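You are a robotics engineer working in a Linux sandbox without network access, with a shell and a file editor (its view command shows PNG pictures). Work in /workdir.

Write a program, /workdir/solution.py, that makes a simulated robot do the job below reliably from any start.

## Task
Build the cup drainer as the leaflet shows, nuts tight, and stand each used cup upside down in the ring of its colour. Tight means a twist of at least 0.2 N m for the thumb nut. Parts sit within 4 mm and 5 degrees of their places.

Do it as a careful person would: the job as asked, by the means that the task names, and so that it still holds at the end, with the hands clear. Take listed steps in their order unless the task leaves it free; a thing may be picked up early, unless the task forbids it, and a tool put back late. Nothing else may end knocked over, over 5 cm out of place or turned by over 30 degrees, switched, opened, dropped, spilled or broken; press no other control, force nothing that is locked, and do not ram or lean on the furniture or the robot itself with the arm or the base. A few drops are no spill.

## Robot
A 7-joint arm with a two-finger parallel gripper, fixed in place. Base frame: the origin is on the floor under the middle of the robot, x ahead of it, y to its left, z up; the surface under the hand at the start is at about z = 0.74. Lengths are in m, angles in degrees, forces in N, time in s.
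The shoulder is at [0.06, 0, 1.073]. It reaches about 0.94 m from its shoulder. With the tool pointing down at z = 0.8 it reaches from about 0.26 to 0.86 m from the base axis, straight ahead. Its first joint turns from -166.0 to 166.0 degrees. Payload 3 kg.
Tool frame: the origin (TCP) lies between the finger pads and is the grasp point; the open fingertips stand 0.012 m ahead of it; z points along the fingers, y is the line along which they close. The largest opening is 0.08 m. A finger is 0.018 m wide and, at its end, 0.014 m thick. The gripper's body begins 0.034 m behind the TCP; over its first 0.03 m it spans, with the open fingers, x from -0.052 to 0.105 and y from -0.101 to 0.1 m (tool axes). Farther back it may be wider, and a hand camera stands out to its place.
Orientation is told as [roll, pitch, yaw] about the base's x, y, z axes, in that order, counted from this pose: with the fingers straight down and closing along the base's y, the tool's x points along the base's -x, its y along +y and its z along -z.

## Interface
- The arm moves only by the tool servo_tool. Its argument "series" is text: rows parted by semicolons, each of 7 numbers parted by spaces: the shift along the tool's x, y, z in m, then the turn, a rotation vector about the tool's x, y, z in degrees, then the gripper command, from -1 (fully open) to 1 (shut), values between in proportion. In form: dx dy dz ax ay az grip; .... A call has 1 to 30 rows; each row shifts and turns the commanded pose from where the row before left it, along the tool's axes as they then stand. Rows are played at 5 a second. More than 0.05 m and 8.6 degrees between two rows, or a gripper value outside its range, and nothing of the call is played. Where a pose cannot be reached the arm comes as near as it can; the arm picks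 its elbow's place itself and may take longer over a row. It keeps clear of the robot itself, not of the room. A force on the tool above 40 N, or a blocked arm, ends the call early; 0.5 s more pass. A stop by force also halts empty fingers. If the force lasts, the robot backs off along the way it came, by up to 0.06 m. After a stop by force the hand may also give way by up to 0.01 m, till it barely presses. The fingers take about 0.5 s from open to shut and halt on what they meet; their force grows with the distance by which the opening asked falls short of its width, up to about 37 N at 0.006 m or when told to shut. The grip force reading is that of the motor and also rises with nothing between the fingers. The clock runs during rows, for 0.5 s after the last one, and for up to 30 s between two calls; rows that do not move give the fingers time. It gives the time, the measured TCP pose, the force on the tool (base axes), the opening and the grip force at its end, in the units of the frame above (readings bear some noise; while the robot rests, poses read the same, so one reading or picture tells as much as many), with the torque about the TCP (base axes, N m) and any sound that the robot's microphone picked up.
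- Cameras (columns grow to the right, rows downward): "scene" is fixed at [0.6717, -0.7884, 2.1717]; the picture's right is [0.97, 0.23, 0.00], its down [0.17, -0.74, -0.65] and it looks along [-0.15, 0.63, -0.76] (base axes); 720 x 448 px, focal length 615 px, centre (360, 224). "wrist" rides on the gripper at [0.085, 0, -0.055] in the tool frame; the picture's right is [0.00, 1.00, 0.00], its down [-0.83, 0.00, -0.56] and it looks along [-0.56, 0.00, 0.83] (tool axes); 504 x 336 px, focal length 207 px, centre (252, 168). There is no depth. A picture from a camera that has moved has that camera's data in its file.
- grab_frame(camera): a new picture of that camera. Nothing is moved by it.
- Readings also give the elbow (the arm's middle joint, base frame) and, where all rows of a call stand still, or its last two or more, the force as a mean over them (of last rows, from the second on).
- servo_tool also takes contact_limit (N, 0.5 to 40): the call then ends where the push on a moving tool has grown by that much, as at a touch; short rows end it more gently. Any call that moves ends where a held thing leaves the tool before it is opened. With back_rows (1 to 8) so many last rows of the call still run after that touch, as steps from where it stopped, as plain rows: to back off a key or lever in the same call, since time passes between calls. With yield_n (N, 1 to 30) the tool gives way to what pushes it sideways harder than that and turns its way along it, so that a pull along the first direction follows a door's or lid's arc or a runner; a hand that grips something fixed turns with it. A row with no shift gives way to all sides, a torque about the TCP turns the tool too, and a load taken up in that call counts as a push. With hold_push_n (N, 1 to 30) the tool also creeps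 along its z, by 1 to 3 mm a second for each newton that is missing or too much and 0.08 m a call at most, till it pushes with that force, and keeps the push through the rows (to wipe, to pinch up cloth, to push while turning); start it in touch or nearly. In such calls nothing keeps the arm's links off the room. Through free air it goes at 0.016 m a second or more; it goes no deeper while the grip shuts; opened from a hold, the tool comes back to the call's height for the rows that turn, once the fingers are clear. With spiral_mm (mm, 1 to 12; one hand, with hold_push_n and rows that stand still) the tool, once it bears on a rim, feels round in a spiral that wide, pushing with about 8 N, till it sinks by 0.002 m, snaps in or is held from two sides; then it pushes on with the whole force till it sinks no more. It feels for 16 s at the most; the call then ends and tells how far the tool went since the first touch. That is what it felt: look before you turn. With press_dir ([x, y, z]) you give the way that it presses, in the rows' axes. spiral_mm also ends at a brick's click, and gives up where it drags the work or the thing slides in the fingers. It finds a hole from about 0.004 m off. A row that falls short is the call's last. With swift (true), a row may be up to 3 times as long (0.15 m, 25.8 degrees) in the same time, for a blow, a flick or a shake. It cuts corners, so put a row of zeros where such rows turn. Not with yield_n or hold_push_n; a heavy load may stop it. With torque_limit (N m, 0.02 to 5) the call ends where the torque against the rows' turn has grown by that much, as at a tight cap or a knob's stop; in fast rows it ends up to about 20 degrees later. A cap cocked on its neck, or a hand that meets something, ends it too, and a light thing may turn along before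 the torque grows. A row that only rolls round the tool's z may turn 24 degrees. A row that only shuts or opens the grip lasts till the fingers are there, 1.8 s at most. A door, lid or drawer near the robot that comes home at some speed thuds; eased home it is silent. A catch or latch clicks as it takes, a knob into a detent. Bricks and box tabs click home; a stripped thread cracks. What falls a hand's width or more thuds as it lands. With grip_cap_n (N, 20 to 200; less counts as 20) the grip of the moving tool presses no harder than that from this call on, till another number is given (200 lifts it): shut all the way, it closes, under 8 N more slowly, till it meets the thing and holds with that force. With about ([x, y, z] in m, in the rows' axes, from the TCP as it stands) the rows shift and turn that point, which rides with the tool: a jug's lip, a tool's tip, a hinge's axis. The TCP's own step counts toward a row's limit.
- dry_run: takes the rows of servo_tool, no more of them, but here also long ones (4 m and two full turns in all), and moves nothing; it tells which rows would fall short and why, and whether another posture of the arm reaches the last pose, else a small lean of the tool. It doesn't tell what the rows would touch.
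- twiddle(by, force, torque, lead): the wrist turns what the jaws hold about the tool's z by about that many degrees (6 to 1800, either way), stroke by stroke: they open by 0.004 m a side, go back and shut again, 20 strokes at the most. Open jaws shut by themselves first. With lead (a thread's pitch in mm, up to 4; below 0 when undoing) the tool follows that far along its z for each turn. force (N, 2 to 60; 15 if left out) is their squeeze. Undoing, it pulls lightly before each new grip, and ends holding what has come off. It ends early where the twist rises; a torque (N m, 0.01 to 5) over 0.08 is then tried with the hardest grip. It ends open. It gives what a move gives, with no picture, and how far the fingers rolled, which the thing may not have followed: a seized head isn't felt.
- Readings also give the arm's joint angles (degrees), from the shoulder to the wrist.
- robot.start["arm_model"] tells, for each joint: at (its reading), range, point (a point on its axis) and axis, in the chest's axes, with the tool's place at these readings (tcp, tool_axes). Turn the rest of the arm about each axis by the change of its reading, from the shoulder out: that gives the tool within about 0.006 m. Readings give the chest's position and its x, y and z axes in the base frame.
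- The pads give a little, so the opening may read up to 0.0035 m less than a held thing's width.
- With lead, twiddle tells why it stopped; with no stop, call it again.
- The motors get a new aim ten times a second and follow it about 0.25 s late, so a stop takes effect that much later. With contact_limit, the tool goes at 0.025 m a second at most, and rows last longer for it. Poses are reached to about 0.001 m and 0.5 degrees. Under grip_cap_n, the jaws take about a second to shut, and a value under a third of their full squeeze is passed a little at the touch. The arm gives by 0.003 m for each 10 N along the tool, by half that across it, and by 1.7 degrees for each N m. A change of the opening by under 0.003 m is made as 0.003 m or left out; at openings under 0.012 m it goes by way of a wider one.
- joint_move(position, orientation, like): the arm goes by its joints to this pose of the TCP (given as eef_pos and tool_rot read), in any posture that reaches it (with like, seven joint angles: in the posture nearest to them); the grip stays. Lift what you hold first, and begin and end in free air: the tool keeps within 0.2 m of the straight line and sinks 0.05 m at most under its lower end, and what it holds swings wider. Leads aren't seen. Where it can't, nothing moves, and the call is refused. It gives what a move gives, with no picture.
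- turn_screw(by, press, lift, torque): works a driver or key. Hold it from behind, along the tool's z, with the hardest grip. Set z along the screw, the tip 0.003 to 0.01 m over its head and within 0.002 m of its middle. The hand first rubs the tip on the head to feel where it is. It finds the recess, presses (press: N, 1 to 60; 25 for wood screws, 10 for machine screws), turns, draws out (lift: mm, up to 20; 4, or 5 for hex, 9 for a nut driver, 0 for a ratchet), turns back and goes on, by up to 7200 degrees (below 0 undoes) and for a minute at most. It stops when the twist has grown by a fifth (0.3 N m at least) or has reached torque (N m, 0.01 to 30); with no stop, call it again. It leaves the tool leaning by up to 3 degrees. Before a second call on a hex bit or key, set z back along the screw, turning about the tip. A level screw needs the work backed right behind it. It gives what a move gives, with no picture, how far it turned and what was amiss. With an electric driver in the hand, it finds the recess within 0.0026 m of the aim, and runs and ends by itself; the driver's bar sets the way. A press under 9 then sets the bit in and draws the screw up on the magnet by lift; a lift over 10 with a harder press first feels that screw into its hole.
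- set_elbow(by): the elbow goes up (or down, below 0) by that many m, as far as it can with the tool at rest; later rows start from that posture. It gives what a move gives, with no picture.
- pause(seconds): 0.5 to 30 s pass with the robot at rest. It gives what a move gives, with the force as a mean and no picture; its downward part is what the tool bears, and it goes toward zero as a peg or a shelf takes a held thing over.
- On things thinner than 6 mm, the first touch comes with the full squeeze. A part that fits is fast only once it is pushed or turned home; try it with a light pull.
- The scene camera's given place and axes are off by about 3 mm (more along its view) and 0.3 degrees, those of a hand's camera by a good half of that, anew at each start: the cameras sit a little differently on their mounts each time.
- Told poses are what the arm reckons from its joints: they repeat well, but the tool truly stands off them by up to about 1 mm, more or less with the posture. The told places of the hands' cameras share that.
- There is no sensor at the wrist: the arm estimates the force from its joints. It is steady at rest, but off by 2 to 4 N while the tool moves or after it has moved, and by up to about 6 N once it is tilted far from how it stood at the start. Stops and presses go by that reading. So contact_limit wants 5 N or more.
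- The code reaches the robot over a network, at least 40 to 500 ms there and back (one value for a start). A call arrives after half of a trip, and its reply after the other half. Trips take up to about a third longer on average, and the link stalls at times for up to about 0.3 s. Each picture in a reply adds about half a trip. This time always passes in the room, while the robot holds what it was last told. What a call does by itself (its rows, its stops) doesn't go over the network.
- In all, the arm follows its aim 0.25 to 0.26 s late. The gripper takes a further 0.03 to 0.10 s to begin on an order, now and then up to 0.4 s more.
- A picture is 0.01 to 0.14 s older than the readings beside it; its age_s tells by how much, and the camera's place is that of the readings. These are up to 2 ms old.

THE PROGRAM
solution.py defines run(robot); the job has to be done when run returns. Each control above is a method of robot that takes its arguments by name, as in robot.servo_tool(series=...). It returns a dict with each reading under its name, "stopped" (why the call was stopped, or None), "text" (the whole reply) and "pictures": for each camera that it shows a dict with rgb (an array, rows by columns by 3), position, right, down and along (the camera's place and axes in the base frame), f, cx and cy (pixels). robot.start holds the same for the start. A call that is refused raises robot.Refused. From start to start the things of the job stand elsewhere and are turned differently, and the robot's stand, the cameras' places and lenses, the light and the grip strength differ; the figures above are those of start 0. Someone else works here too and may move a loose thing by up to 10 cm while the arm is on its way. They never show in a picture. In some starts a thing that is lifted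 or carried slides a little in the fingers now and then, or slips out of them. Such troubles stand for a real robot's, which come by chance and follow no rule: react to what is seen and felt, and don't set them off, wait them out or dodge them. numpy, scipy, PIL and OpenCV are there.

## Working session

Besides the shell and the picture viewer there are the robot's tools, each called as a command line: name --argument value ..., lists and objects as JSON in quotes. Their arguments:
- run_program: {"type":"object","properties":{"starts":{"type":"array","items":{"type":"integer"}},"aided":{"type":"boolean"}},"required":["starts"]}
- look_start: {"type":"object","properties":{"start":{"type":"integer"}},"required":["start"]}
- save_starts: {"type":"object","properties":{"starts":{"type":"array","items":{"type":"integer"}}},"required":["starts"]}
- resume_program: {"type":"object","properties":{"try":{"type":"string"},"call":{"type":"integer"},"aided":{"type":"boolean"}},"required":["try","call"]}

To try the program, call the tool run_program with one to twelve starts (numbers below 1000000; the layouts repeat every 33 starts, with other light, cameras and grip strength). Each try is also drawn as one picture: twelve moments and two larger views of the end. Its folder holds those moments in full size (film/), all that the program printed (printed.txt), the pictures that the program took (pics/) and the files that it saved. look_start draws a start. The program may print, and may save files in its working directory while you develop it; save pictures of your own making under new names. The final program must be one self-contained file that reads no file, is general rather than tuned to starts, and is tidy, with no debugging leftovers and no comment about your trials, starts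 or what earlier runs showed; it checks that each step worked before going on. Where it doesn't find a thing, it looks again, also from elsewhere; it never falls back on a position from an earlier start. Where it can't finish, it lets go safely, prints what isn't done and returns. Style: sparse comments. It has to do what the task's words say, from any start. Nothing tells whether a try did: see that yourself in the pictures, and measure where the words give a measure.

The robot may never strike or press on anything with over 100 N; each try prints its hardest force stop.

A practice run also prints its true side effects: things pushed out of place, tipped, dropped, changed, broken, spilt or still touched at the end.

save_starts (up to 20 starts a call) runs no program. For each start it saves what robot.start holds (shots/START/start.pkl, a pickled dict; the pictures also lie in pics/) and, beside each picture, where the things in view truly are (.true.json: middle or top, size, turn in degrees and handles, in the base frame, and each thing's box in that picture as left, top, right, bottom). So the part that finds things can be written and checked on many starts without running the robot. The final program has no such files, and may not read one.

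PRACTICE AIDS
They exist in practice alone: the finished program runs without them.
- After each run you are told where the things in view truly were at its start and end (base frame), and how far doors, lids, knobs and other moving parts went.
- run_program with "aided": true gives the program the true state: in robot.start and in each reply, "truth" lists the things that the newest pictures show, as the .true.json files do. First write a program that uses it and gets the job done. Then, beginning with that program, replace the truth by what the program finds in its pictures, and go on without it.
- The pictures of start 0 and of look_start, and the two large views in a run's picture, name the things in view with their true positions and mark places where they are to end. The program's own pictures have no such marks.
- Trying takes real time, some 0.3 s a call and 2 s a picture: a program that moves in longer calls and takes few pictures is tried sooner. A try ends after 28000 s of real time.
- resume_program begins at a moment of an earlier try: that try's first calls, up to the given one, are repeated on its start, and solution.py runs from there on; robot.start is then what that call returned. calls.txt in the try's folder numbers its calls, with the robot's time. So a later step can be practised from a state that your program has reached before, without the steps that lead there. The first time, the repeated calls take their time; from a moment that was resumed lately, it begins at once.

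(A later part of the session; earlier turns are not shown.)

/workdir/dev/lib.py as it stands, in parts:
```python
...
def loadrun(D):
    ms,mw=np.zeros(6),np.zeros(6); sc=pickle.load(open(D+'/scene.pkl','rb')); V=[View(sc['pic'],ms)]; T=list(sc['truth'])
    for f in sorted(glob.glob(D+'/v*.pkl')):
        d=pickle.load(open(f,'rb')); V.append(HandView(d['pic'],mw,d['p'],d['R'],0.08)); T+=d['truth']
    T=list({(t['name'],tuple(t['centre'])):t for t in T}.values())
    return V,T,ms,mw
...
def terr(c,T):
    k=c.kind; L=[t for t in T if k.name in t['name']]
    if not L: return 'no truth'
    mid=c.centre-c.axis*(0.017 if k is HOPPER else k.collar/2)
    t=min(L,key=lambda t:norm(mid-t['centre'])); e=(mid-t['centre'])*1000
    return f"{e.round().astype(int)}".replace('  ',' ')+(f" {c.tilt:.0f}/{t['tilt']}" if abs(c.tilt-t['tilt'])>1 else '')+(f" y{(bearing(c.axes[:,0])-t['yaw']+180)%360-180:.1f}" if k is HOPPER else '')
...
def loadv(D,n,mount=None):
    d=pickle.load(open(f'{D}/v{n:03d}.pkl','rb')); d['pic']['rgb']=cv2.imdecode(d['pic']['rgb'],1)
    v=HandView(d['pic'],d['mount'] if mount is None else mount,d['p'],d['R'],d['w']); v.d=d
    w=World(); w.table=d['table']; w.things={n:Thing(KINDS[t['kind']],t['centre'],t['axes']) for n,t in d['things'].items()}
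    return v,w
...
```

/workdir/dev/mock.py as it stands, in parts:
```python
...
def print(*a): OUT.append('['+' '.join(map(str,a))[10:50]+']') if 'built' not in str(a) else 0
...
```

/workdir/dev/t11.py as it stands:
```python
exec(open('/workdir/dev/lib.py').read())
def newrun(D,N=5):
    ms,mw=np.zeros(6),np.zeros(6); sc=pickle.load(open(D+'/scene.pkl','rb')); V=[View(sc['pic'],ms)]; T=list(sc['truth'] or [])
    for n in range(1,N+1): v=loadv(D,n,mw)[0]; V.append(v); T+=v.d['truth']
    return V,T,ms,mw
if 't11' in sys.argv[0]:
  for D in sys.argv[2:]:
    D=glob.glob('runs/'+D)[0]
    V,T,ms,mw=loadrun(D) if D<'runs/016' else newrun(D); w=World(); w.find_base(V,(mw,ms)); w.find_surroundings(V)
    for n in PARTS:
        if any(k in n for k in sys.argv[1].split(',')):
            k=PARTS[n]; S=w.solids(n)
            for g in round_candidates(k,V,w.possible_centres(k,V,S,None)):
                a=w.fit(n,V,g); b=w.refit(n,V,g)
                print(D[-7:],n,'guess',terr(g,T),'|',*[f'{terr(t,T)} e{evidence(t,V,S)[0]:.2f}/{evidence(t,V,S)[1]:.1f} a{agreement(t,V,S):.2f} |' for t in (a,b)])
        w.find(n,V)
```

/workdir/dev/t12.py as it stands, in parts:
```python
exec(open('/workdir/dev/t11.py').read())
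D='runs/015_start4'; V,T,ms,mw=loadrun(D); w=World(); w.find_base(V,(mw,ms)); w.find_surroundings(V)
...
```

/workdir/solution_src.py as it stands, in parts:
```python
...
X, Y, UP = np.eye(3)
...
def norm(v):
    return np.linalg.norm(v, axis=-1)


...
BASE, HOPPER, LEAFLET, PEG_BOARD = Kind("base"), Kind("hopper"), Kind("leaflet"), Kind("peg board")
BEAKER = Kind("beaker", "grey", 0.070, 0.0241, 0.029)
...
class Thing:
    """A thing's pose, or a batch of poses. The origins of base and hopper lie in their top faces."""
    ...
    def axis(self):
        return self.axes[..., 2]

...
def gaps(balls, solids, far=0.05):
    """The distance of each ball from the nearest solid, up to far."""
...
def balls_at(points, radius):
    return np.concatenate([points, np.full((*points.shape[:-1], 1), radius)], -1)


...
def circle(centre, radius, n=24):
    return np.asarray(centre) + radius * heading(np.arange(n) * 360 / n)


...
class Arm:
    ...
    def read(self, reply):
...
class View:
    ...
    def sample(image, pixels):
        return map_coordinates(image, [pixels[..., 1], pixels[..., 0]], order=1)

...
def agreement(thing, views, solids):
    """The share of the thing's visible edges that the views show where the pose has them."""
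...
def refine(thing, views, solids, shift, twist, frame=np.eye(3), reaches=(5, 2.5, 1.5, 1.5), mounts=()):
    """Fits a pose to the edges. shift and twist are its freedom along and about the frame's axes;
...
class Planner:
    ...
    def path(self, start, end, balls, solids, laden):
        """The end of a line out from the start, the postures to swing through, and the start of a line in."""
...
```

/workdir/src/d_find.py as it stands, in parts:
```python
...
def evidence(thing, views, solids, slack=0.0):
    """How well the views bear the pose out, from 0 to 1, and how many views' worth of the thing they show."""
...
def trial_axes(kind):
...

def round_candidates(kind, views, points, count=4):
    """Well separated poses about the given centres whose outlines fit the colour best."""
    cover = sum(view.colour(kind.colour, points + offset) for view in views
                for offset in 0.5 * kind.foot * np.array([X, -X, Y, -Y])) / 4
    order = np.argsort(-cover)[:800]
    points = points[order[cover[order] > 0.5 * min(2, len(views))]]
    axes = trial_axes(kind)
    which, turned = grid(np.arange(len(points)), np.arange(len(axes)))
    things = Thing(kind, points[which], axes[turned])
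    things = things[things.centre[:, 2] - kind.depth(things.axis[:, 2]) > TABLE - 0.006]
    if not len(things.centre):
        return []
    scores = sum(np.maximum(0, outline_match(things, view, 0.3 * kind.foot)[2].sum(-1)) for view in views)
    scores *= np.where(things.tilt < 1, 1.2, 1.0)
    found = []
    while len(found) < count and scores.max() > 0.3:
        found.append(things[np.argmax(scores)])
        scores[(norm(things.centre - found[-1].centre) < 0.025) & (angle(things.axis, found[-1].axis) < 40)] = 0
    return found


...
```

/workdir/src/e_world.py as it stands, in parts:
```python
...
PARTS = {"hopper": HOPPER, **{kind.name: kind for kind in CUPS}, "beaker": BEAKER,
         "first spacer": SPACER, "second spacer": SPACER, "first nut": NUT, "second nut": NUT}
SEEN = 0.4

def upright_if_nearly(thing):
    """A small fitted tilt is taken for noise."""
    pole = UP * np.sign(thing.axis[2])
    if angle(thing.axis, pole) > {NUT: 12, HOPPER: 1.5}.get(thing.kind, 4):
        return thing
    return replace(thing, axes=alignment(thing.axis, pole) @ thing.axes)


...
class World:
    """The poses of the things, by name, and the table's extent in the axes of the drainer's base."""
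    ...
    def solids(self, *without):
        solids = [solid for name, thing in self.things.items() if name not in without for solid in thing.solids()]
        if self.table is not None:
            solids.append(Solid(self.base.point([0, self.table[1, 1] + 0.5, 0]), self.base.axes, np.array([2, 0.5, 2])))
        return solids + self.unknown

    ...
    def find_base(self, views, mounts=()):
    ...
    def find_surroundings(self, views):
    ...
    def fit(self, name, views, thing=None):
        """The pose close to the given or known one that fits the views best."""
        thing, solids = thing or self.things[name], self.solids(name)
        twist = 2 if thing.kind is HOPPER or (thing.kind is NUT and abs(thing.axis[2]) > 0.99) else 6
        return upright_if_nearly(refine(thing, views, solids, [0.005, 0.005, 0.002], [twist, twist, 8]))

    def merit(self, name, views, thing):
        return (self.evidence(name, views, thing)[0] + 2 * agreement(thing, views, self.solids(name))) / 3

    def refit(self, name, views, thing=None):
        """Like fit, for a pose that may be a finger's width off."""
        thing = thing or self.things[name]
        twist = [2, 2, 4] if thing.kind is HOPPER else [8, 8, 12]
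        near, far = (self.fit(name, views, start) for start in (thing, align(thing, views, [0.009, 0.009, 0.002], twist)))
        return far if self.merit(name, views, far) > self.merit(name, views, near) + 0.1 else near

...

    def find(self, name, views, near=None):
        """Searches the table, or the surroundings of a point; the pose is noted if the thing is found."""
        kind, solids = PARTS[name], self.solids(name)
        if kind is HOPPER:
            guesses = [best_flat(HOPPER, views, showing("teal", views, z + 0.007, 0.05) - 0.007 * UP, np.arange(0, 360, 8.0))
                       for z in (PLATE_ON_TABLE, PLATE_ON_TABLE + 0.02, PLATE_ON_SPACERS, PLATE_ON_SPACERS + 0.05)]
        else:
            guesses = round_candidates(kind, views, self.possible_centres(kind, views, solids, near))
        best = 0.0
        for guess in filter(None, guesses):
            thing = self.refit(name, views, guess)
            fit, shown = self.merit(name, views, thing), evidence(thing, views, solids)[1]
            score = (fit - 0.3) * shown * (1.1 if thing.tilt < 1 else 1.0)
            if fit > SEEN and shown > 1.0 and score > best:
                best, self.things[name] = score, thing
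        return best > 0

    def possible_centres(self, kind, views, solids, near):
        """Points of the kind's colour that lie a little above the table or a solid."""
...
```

View /workdir/view/a.png

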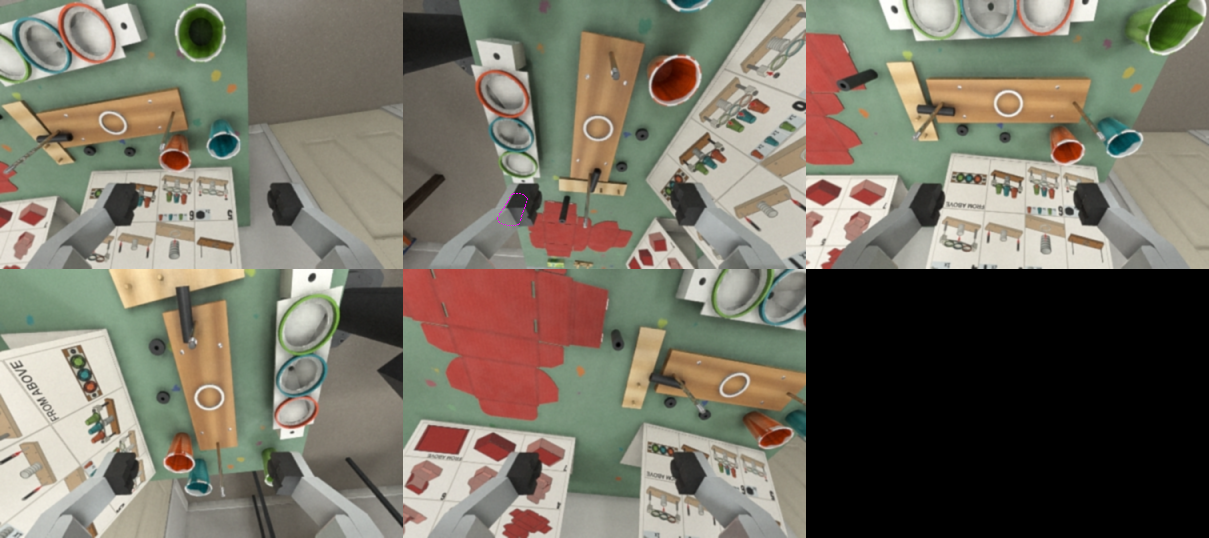

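```bash
cd /workdir && python - <<'E'
def sub(f,a,b,n=1):
    s=open(f).read(); assert s.count(a)>=1,(f,a); open(f,'w').write(s.replace(a,b) if n==0 else s.replace(a,b,n))
f='src/d_find.py'
s=open(f).read()
a=s.index('def round_candidates'); b=s.index('    axes = trial_axes(kind)')
s=s[:a]+'''def blob(kind, view, points):
    """How much a patch of the kind's colour and size stands out at the points."""
    pixels, per_metre = view.pixels(points)[:, None], (view.f / norm(points - view.at))[:, None, None]
    inner, outer = (view.sample(view.maps[kind.colour], pixels + per_metre * circle(0 * UP, radius, n)[:, :2]).mean(1)
                    for radius, n in ((0.5 * min(kind.foot, kind.height), 4), (1.2 * np.hypot(kind.top, kind.height / 2), 8)))
    return inner * (1 - 0.9 * outer)


def round_candidates(kind, views, points, count=4):
    """Well separated poses about the given centres whose outlines fit the colour best."""
    cover = sum(blob(kind, view, points) for view in views)
    order = np.argsort(-cover)[:800]
    points = points[order[cover[order] > 0.4]]
'''+s[b:]
open(f,'w').write(s)
sub('src/e_world.py','if fit > SEEN and shown > 1.0 and score > best','if fit > FOUND and shown > 0.9 and score > best')
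sub('src/e_world.py','SEEN = 0.4','SEEN, FOUND = 0.4, 0.5')
E
cat > dev/t4.py <<'E'
exec(open('/workdir/dev/t11.py').read())
for D in sum([sorted(glob.glob('runs/'+a)) for a in sys.argv[1:]],[]):
    if D.endswith('015_start14'): continue
    V,T,ms,mw=loadrun(D) if D<'runs/016' else newrun(D); t0=time.time(); w=World()
    assert w.find_base(V,(mw,ms)); w.find_surroundings(V); out=D[5:].replace('start','')
    for n in PARTS:
        if w.find(n,V): e=terr(w.things[n],T); out+=f"|{PARTS[n].name[:2]} {w.merit(n,V,w.things[n]):.2f}"+(e if max(abs(int(x)) for x in e.split(']')[0][1:].split())>2 or '/' in e else '')
        else: out+=f'|{n} NONE'
    second=[]
    for k in (BEAKER,SPACER,NUT,*CUPS):
        PARTS['x']=k; S=w.solids(); second.append(max([w.merit('x',V,t)*(evidence(t,V,S)[1]>0.9) for t in [w.refit('x',V,g) for g in round_candidates(k,V,w.possible_centres(k,V,S,None))]]+[0])); del PARTS['x']
    print(out,'false',np.round(second,2),round(time.time()-t0),flush=True)
E
(python dev/t4.py '015_start[1-2]*' ) & (python dev/t4.py '015_start[3-4]*' '020*' '018*'); wait
```

```text
015_30|ho 0.87|or 0.71|te 0.75|gr 0.69[ 2 -1 3]|be 0.93|sp 0.93|sp 0.92|nu 0.88|nu 0.88 false [0.63 0.92 0.88 0.25 0.29 0.33] 39
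015_15|ho 0.85|or 0.76|te 0.76|gr 0.73|be 0.79|sp 0.86|sp 0.82|nu 0.92|nu 0.92 false [0.4  0.8  0.92 0.22 0.23 0.15] 40
015_16|ho 0.86|or 0.70|te 0.76|gr 0.78[ 0 -1 4]|beaker NONE|sp 0.84|sp 0.86|nu 0.85|nu 0.61[-1 1 1] 0/19 false [0.35 0.37 0.84 0.22 0.34 0.3 ] 39
015_31|ho 0.82|or 0.67|te 0.76|gr 0.67|be 0.73|sp 0.83|sp 0.77|nu 0.92|nu 0.92 false [0.48 0.72 0.92 0.27 0.21 0.24] 40
015_18|ho 0.82|or 0.68|te 0.68|gr 0.71|be 0.59[ 440 -162 -10] 87/0|sp 0.81|sp 0.81|nu 0.85|nu 0.83 false [0.35 0.81 0.83 0.24 0.22 0.51] 40
015_4|ho 0.85|or 0.69|te 0.76|gr 0.79|beaker NONE|sp 0.86|sp 0.80[-2 -2 0] 92/90|nu 0.93|nu 0.88 false [0.42 0.39 0.93 0.22 0.22 0.26] 40
015_22|ho 0.84|or 0.74|te 0.73|gr 0.77|be 0.90|sp 0.90|sp 0.90|nu 0.90|nu 0.89 false [0.38 0.9  0.9  0.27 0.27 0.26] 43
020_0|ho 0.85|or 0.70|te 0.74|gr 0.75|be 0.81|sp 0.92|sp 0.88|nu 0.95|nu 0.82 false [0.31 0.44 0.95 0.3  0.28 0.37] 46
015_25|ho 0.82|or 0.64|te 0.71|gr 0.72|be 0.86|sp 0.85|sp 0.80|nu 0.90|nu 0.81 false [0.3  0.8  0.88 0.24 0.28 0.3 ] 45
020_13|ho 0.79|or 0.65|te 0.65|gr 0.72|be 0.82[ 0 -2 3]|sp 0.85|sp 0.81|nu 0.95|nu 0.94 false [0.3  0.42 0.94 0.26 0.26 0.34] 45
015_26|ho 0.83|or 0.73|te 0.74|gr 0.74[-1 -1 3]|be 0.83|sp 0.92|sp 0.86|nu 0.94|nu 0.93 false [0.37 0.86 0.93 0.2  0.22 0.27] 45
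020_2|ho 0.81|or 0.70|te 0.71|gr 0.76|be 0.86|sp 0.88|sp 0.88|nu 0.94|nu 0.92 false [0.32 0.9  0.93 0.34 0.21 0.25] 45
015_27|ho 0.79|or 0.62|te 0.75|gr 0.73|be 0.84|sp 0.76|sp 0.69|nu 0.90|nu 0.89 false [0.43 0.47 0.89 0.2  0.23 0.34] 46
020_20|ho 0.78|or 0.67|te 0.73|gr 0.70|be 0.84|sp 0.81|sp 0.88|nu 0.95|nu 0.92 false [0.28 0.59 0.95 0.32 0.23 0.29] 45
015_28|ho 0.83|or 0.64|te 0.74|gr 0.73[ 0 -2 3]|beaker NONE|sp 0.84|sp 0.82|nu 0.84[ 0 0 -1] 0/13|nu 0.90 false [0.4  0.47 0.83 0.2  0.24 0.28] 49
020_29|ho 0.83|or 0.66|te 0.77|gr 0.76|be 0.81|sp 0.89|sp 0.90|nu 0.88|nu 0.96 false [0.43 0.9  0.54 0.27 0.24 0.25] 48
020_9|ho 0.87|or 0.62|te 0.82|gr 0.74|be 0.85|sp 0.81|sp 0.93|nu 0.92|nu 0.90 false [0.36 0.45 0.91 0.35 0.29 0.21] 40
018_3|ho 0.86|or 0.66|te 0.79|gr 0.77|be 0.77|sp 0.86|sp 0.82|nu 0.92|nu 0.85 false [0.31 0.31 0.92 0.28 0.29 0.22] 38
```

```bash
cd /workdir && python - <<'E'
def sub(f,a,b,n=1):
    s=open(f).read(); assert s.count(a)>=1,(f,a); open(f,'w').write(s.replace(a,b) if n==0 else s.replace(a,b,n))
f='src/e_world.py'
sub(f,"twist = 2 if thing.kind is HOPPER or (thing.kind is NUT and abs(thing.axis[2]) > 0.99) else 6","twist = 2 if thing.kind is HOPPER else 6")
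sub(f,"{NUT: 12, HOPPER: 1.5}","{NUT: 7, HOPPER: 1.5}")
sub(f,"if fit > FOUND and shown > 0.9 and score > best:","if fit > least and shown > 0.9 and score > best and gaps(balls_at(thing.centre, 0), solids) > 0:")
sub(f,"def find(self, name, views, near=None):","def find(self, name, views, near=None, least=FOUND):")
sub(f,"SEEN, FOUND = 0.4, 0.5","SEEN, FOUND = 0.4, 0.58")
E
cat > dev/t13.py <<'E'
exec(open('/workdir/dev/t11.py').read())
sets=[]
for D in sorted(glob.glob('runs/020*')):
    V=[loadv(D,n) for n in range(1,46) if os.path.exists(f'{D}/v{n:03d}.pkl')]; mount=V[-1][0].mount; w=V[5][1]
    for v,_ in V: v.mount=mount
    for k in CUPS:
        tr=lambda v:[t for t in v.d['truth'] if k.name in t['name']]
        c=[v for v,_ in V if tr(v) and not (v.d['w']<0.07) and norm(tr(v)[0]['centre']-v.d['p'])<0.16][:2]
        if not c: continue
        t0=np.array(tr(c[-1])[0]['centre']); use=[v for v,_ in V[:5] if tr(v) and norm(tr(v)[0]['centre']-t0)<0.0005][:3]+[v for v in c if norm(tr(v)[0]['centre']-t0)<0.0005]
        sets.append((k,t0,use,w.solids(k.name)))
def score(**par):
    r=[];z=[]
    for k,t0,use,S in sets:
        t=refine(Thing(replace(k,**par),t0,np.eye(3)),use,S,[0.002,0.002,0.0002],[0.05]*3,reaches=(3,2)); r.append(agreement(t,use,S))
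    return np.mean(r)
par=dict(foot=0.0222,top=0.0337,lip=0.0016,bevel=0.0018,height=0.08); best=score(**par); print(len(sets),best)
for step in (0.0006,0.0003):
    for key in ('foot','top','lip','bevel','height'):
        for d in (-1,1):
            while True:
                p=dict(par); p[key]+=d*step*(2 if key=='bevel' else 1)
                if key=='top': p['lip']-=d*step
                s=score(**p)
                if s<=best+0.001: break
                best,par=s,p
    print(best,par,flush=True)
E
timeout 560 python dev/t13.py
```

```text
18 0.6033910171898444
0.6219671587973294 {'foot': 0.0216, 'top': 0.0337, 'lip': 0.0022, 'bevel': 0.0006000000000000001, 'height': 0.08}
0.6237321797956318 {'foot': 0.0216, 'top': 0.0337, 'lip': 0.0019000000000000002, 'bevel': 0.0006000000000000001, 'height': 0.08}
```

```bash
cd /workdir; ls; wc -l src/*; cat src/a_head.py src/a2_things.py src/b_arm.py
```

```text
dev
pics
runs
shots
solution.py
solution_src.py
src
src_ctx3
start0
view
  175 src/a2_things.py
   59 src/a_head.py
  140 src/b_arm.py
   89 src/c_view.py
  293 src/d_find.py
  154 src/e_world.py
  279 src/f_plan.py
  464 src/g_job.py
 1653 total
"""Builds the cup drainer of the leaflet and stands the used cups upside down in its rings."""
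from copy import copy
from dataclasses import dataclass, replace
from functools import cache, cached_property

import cv2
import numpy as np
from scipy.ndimage import map_coordinates
from scipy.optimize import least_squares
from scipy.spatial.transform import Rotation

X, Y, UP = np.eye(3)
FINGERS_DOWN = np.diag([-1.0, 1.0, -1.0])
CAMERA_AT = np.array([0.085, 0.0, -0.055])
CAMERA_LOOK = np.array([-0.562, 0.0, 0.827])
TABLE = 0.740
BASE_TOP = 0.760


class Trouble(Exception):
    """A step went wrong; it may work when tried again."""


def norm(v):
    return np.linalg.norm(v, axis=-1)


def unit(v):
    return v / (norm(v)[..., None] + 1e-12)


def dot(a, b):
    return np.sum(a * b, axis=-1)


def turn(axis, degrees):
    return Rotation.from_rotvec(unit(axis) * np.radians(degrees)[..., None]).as_matrix()


def angle(a, b):
    return np.degrees(np.arccos(np.clip(dot(unit(a), unit(b)), -1, 1)))


def heading(degrees):
    a = np.radians(degrees)
    return np.stack([np.cos(a), np.sin(a), 0 * a], -1)


def bearing(v):
    return np.degrees(np.arctan2(v[..., 1], v[..., 0]))


def tool(yaw, tilt=0.0):
    """Tool axes; the camera points against the yaw, and a positive tilt lowers it."""
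    return turn(UP, yaw) @ turn(Y, -np.asarray(tilt)) @ FINGERS_DOWN


def grid(*values):
    return [g.ravel() for g in np.meshgrid(*values, indexing="ij")]


# ---------------------------------------------------------------- the kit

ROD_X, ROD_TOP = 0.142, 0.893
PLATE_ON_TABLE, PLATE_ON_SPACERS = 0.782, 0.877
RING_X = {"orange": -0.082, "teal": 0.0, "green": 0.082}
LEAFLET_SLOPE = np.array([0.0, np.sin(np.radians(28)), np.cos(np.radians(28))])


@dataclass(frozen=True)
class Kind:
    """A sort of thing; the round ones are cones about their local z, centred on the origin."""
    name: str
    colour: str = ""
    height: float = 0.0
    foot: float = 0.0
    top: float = 0.0
    lip: float = 0.0
    collar: float = 0.0
    bevel: float = 0.0

    def radius(self, z):
        return self.foot + (self.top - self.foot) * np.clip(z / self.height + 0.5, 0, 1)

    def depth(self, rise):
        """How far the lowest point lies under the centre when the axis has this upward part."""
        side, end = np.sqrt(np.maximum(0, 1 - rise ** 2)), self.height / 2
        return np.max([self.foot * side + end * rise, (self.top + self.lip) * side - end * rise,
                       0.6 * self.foot * side + (end + self.collar) * rise], 0)

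    @property
    def lying_rise(self):
        return np.sin(np.arctan2(self.top + self.lip - self.foot, self.height))


BASE, HOPPER, LEAFLET, PEG_BOARD = Kind("base"), Kind("hopper"), Kind("leaflet"), Kind("peg board")
BEAKER = Kind("beaker", "grey", 0.070, 0.0241, 0.029)
SPACER = Kind("spacer", "black", 0.075, 0.0099, 0.0099)
NUT = Kind("nut", "black", 0.011, 0.0138, 0.0138, collar=0.004)
CUPS = [Kind(f"{colour} cup", colour, 0.080, 0.0222, 0.0337, lip=0.0016, bevel=0.0018) for colour in RING_X]


def axes_about(axis):
    """Axes with the given z and a level y."""
    level = np.cross(UP, axis)
    y = unit(np.where(norm(level)[..., None] < 1e-6, Y, level))
    return np.stack([np.cross(y, axis), y, axis], -1)


@dataclass
class Thing:
    """A thing's pose, or a batch of poses. The origins of base and hopper lie in their top faces."""
    kind: Kind
    centre: np.ndarray
    axes: np.ndarray

    @property
    def axis(self):
        return self.axes[..., 2]

    @property
    def tilt(self):
        return angle(self.axis, UP)

    def __getitem__(self, index):
        return Thing(self.kind, self.centre[index], self.axes[index])

    def point(self, local):
        return self.centre + np.asarray(local, float) @ self.axes.T

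    def local(self, points):
        return (points - self.centre) @ self.axes

    def seen_from(self, p, R):
        return Thing(self.kind, (self.centre - p) @ R, R.T @ self.axes)

    def carried_by(self, p, R):
        return Thing(self.kind, p + R @ self.centre, R @ self.axes)

    def shifted(self, by):
        return replace(self, centre=self.centre + by)

    def flipped(self):
        return replace(self, axes=self.axes * [-1, 1, -1])

    def solids(self):
        kind = self.kind

        def box(centre, half, axes=np.eye(3)):
            return Solid(self.point(centre), self.axes @ axes, np.array(half))

        def post(x, y, z0, z1, radius, taper=0.0):
            return Solid(self.point([x, y, (z0 + z1) / 2]), self.axes, np.array([radius, radius, (z1 - z0) / 2]), taper)

        if kind is BASE:
            return [box([0, 0, -0.01], [0.165, 0.05, 0.01]), post(0, 0, 0, 0.006, 0.0305),
                    *(post(x, 0, 0, ROD_TOP - BASE_TOP, 0.004) for x in (-ROD_X, ROD_X))]
        if kind is HOPPER:
            return [box([0, 0, -0.021], [0.16, 0.025, 0.021]), box([0, 0, -0.015], [0.124, 0.042, 0.015]),
                    *(post(x, 0, 0, 0.008, 0.041) for x in RING_X.values())]
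        if kind is PEG_BOARD:
            return [box([0, 0, 0.005], [0.095, 0.025, 0.005]), *(post(x, 0, 0, 0.026, 0.004) for x in (0.025, 0.075))]
        if kind is LEAFLET:
            back = np.cross(LEAFLET_SLOPE, X)
            return [box(0.145 * LEAFLET_SLOPE + 0.04 * back, [0.212, 0.04, 0.16], np.array([X, back, LEAFLET_SLOPE]).T)]
        wide = kind.top + kind.lip
        return [post(0, 0, -kind.height / 2, kind.height / 2, (kind.foot + wide) / 2, (wide - kind.foot) / kind.height)]

    def balls(self):
        """Rows of centre and radius that roughly fill the thing."""
        kind = self.kind
        if kind is HOPPER:
            points, radius = patch(np.linspace(-0.142, 0.142, 13), [-0.02, 0.02], -0.02), 0.024
        else:
            radius = min(0.007, kind.height / 2)
            heights = np.linspace(-1, 1, int(kind.height / 0.02) + 2) * (kind.height / 2 - radius)
            points = np.vstack([circle(z * UP, kind.radius(z) + kind.lip - radius, int(kind.top / 0.003) + 2) for z in heights])
        return balls_at(self.point(points), radius)


@dataclass
class Solid:
    """A box or, with a taper, a cone about its local z."""
    centre: np.ndarray
    axes: np.ndarray
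    half: np.ndarray
    taper: float = None

    def distance(self, points):
        local = (points - self.centre) @ self.axes
        if self.taper is None:
            gap = np.abs(local) - self.half
        else:
            radius = self.half[0] + self.taper * np.clip(local[..., 2], -self.half[2], self.half[2])
            gap = np.stack([norm(local[..., :2]) - radius, np.abs(local[..., 2]) - self.half[2]], -1)
        return norm(np.maximum(gap, 0)) + np.minimum(gap.max(-1), 0)

    @cached_property
    def extent(self):
        return np.abs(self.axes) @ (self.half + np.array([1, 1, 0]) * (self.taper or 0) * self.half[2])


def gaps(balls, solids, far=0.05):
    """The distance of each ball from the nearest solid, up to far."""
    points, radii = balls[..., :3].reshape(-1, 3), balls[..., 3].ravel()
    result = np.full(len(points), far)
    low, high = (points - far - radii[:, None]).T.copy(), (points + far + radii[:, None]).T.copy()
    for solid in solids:
        near = np.arange(len(points))
        for k in (2, 0, 1):
            near = near[(low[k, near] < solid.centre[k] + solid.extent[k]) & (high[k, near] > solid.centre[k] - solid.extent[k])]
        result[near] = np.minimum(result[near], solid.distance(points[near]) - radii[near])
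    return result.reshape(balls.shape[:-1])


def balls_at(points, radius):
    return np.concatenate([points, np.full((*points.shape[:-1], 1), radius)], -1)


def hidden(points, eye, solids):
    """Which of the points lie behind a solid."""
    steps = np.geomspace(0.006, 0.4, 40)[:, None]
    rays = eye - points[..., None, :]
    probes = points[..., None, :] + np.minimum(steps, norm(rays)[..., None]) * unit(rays)
    return gaps(balls_at(probes, 0), solids, 0.001).min(-1) < 0


def patch(xs, ys, z):
    x, y = grid(xs, ys)
    return np.stack([x, y, 0 * x + z], 1)


def circle(centre, radius, n=24):
    return np.asarray(centre) + radius * heading(np.arange(n) * 360 / n)


# ---------------------------------------------------------------- the arm

class Chain:
    """Forward and inverse kinematics for batches of postures."""

    def __init__(self, start):
        model = start["arm_model"]
        chest, axes = np.array(start["chest position"]), np.array(start["chest axes"])
        self.at = np.array(model["at"])
        self.points = chest + np.array(model["point"]) @ axes
        self.axes = unit(np.array(model["axis"]) @ axes)
        self.tcp = chest + np.array(model["tcp"]) @ axes
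        self.tool = (np.array(model["tool_axes"]) @ axes).T
        self.low, self.high = (np.array(model["range"]) + [7, -7]).T
        self.low[3], self.high[3] = 40, self.high[3] + 4

    def forward(self, q):
        R, t = np.tile(np.eye(3), (len(q), 1, 1)), np.zeros((len(q), 3))
        points, axes = [], []
        for point, axis, change in zip(self.points, self.axes, (q - self.at).T):
            points.append(R @ point + t)
            axes.append(R @ axis)
            R = R @ turn(axis, change)
            t = points[-1] - R @ point
        return R @ self.tcp + t, R @ self.tool, np.stack(points, 1), np.stack(axes, 1)

    def first_guess(self, p, R):
        wrist = p - 0.2 * R[:, :, 2] - self.points[0]
        q = np.tile([0.0, 15, 0, 105, 0, 60, 0], (len(p), 1))
        q[:, 0] = bearing(wrist)
        twist = Rotation.from_matrix(self.forward(q)[1].transpose(0, 2, 1) @ R).as_quat()
        middle = (self.low[6] + self.high[6]) / 2
        q[:, 6] = (2 * np.degrees(np.arctan2(twist[:, 2], twist[:, 3])) - middle + 180) % 360 - 180 + middle
        return q

    def solve(self, p, R, seed=None):
        """Postures for the poses, and which of them get there."""
        postures = np.clip(self.first_guess(p, R) if seed is None else seed, self.low, self.high)
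        left = np.arange(len(p))
        for step in range(36):
            q = postures[left]
            at, axes_now, points, axes = self.forward(q)
            twist = Rotation.from_matrix(R[left] @ axes_now.transpose(0, 2, 1)).as_rotvec()
            error = np.hstack([p[left] - at, 0.25 * twist])
            J = np.concatenate([np.cross(axes, at[:, None] - points), 0.25 * axes], 2)
            J = J * np.where((q <= self.low) | (q >= self.high), 0.2, 1.0)[..., None]
            pull = np.radians(-q) * [0, 0, 0.2, 0, 0.03, 0, 0] * (seed is None and step < 12)
            rest = error - np.einsum("nj,njk->nk", pull, J)
            weights = np.linalg.solve(J.transpose(0, 2, 1) @ J + 3e-4 * np.eye(6), rest[..., None])
            change = np.degrees((J @ weights)[..., 0] + pull)
            change *= np.minimum(1, 25 / (np.abs(change).max(1, keepdims=True) + 1e-9))
            postures[left] = np.clip(q + change, self.low, self.high)
            left = left[(norm(error) > 3e-4) | (seed is None and step < 12)]
            if not len(left):
                break
        return postures, ~np.isin(np.arange(len(p)), left)

    def strain(self, q):
        """Grows near the joints' limits, with a swung elbow and with a straight wrist."""
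        room = np.minimum(q - self.low, self.high - q)
        return np.exp(-room / 12).sum(1) + (q[:, 2] / 45) ** 2 + np.abs(q[:, 4]) / 200 + np.exp(-np.maximum(q[:, 5], 0) / 10)


class Arm:
    """The robot's controls, with the commanded pose kept track of."""

    def __init__(self, robot):
        self.robot = robot
        self.chain = Chain(robot.start)
        self.read(robot.start)
        self.aim, self.aim_R = self.p, self.R
        self.grip = -1.0

    def read(self, reply):
        self.reply = reply
        self.p = np.array(reply["eef_pos"])
        self.R = Rotation.from_euler("xyz", reply["tool_rot"], degrees=True).as_matrix() @ FINGERS_DOWN
        self.q = np.array(reply["joint angles"])
        self.width = reply["grip_width"]
        self.squeeze = reply["gripper_force"]
        return reply.get("stopped")

    def play(self, rows, **options):
        for i in range(0, len(rows), 30):
            series = "; ".join(" ".join(f"{v:.5f}" for v in (*row, self.grip)) for row in rows[i:i + 30])
            stopped = self.read(self.robot.servo_tool(series=series, **options))
            if stopped:
                return stopped
        return None

    def rows(self, ps, Rs, step=0.025, turn_step=7.0):
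        """Rows that lead from the commanded pose straight through each of the given ones."""
        rows = []
        for p0, R0, p1, R1 in zip([self.aim, *ps], [self.aim_R, *Rs], ps, Rs):
            twist = Rotation.from_matrix(R0.T @ R1).as_rotvec(degrees=True)
            n = int(max(1, np.ceil(norm(p1 - p0) / step), np.ceil(norm(twist) / turn_step)))
            rows += [[*((p1 - p0) / n @ R0 @ turn(twist, norm(twist) * i / n)), *twist / n] for i in range(n)]
        return rows

    def line(self, p, R=None, step=0.025, turn_step=7.0, **options):
        """Moves straight to a pose; returns why it was stopped, if it was."""
        R = self.aim_R if R is None else R
        stopped = self.play(self.rows([p], [R], step, turn_step), **options)
        shift = p - self.aim
        if not stopped:
            self.aim, self.aim_R = p, R
        elif "row's line" in stopped and np.allclose(R, self.aim_R):
            self.aim = self.aim + shift * np.clip(dot(self.p - self.aim, shift) / (dot(shift, shift) + 1e-12), 0, 1)
        else:
            self.aim, self.aim_R = self.p, self.R
        return stopped

    def swing(self, ps, Rs, q):
        """Goes by the joints to the last pose, in the given posture, or else by rows through all poses."""
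        rpy = Rotation.from_matrix(Rs[-1] @ FINGERS_DOWN).as_euler("xyz", degrees=True)
        try:
            stopped = self.read(self.robot.joint_move(position=ps[-1].tolist(), orientation=rpy.tolist(), like=q.tolist()))
        except self.robot.Refused:
            stopped = self.play(self.rows(ps, Rs))
        self.aim, self.aim_R = (self.p, self.R) if stopped else (ps[-1], Rs[-1])
        return stopped

    def feel_down(self):
        """Presses down and feels round till the held thing sinks."""
        self.play([[0] * 6] * 5, hold_push_n=8, spiral_mm=4, press_dir=(-UP @ self.aim_R).tolist())
        self.aim = self.p

    def twiddle(self, **options):
        stopped = self.read(self.robot.twiddle(**options))
        self.aim, self.aim_R = self.p, self.R
        return stopped

    def jaws(self, width, **options):
        self.grip = float(np.clip(1 - width / 0.04, -1, 1))
        return self.play([[0] * 6], **options)

    def wait(self, rows=2):
        return self.play([[0] * 6] * rows)
```

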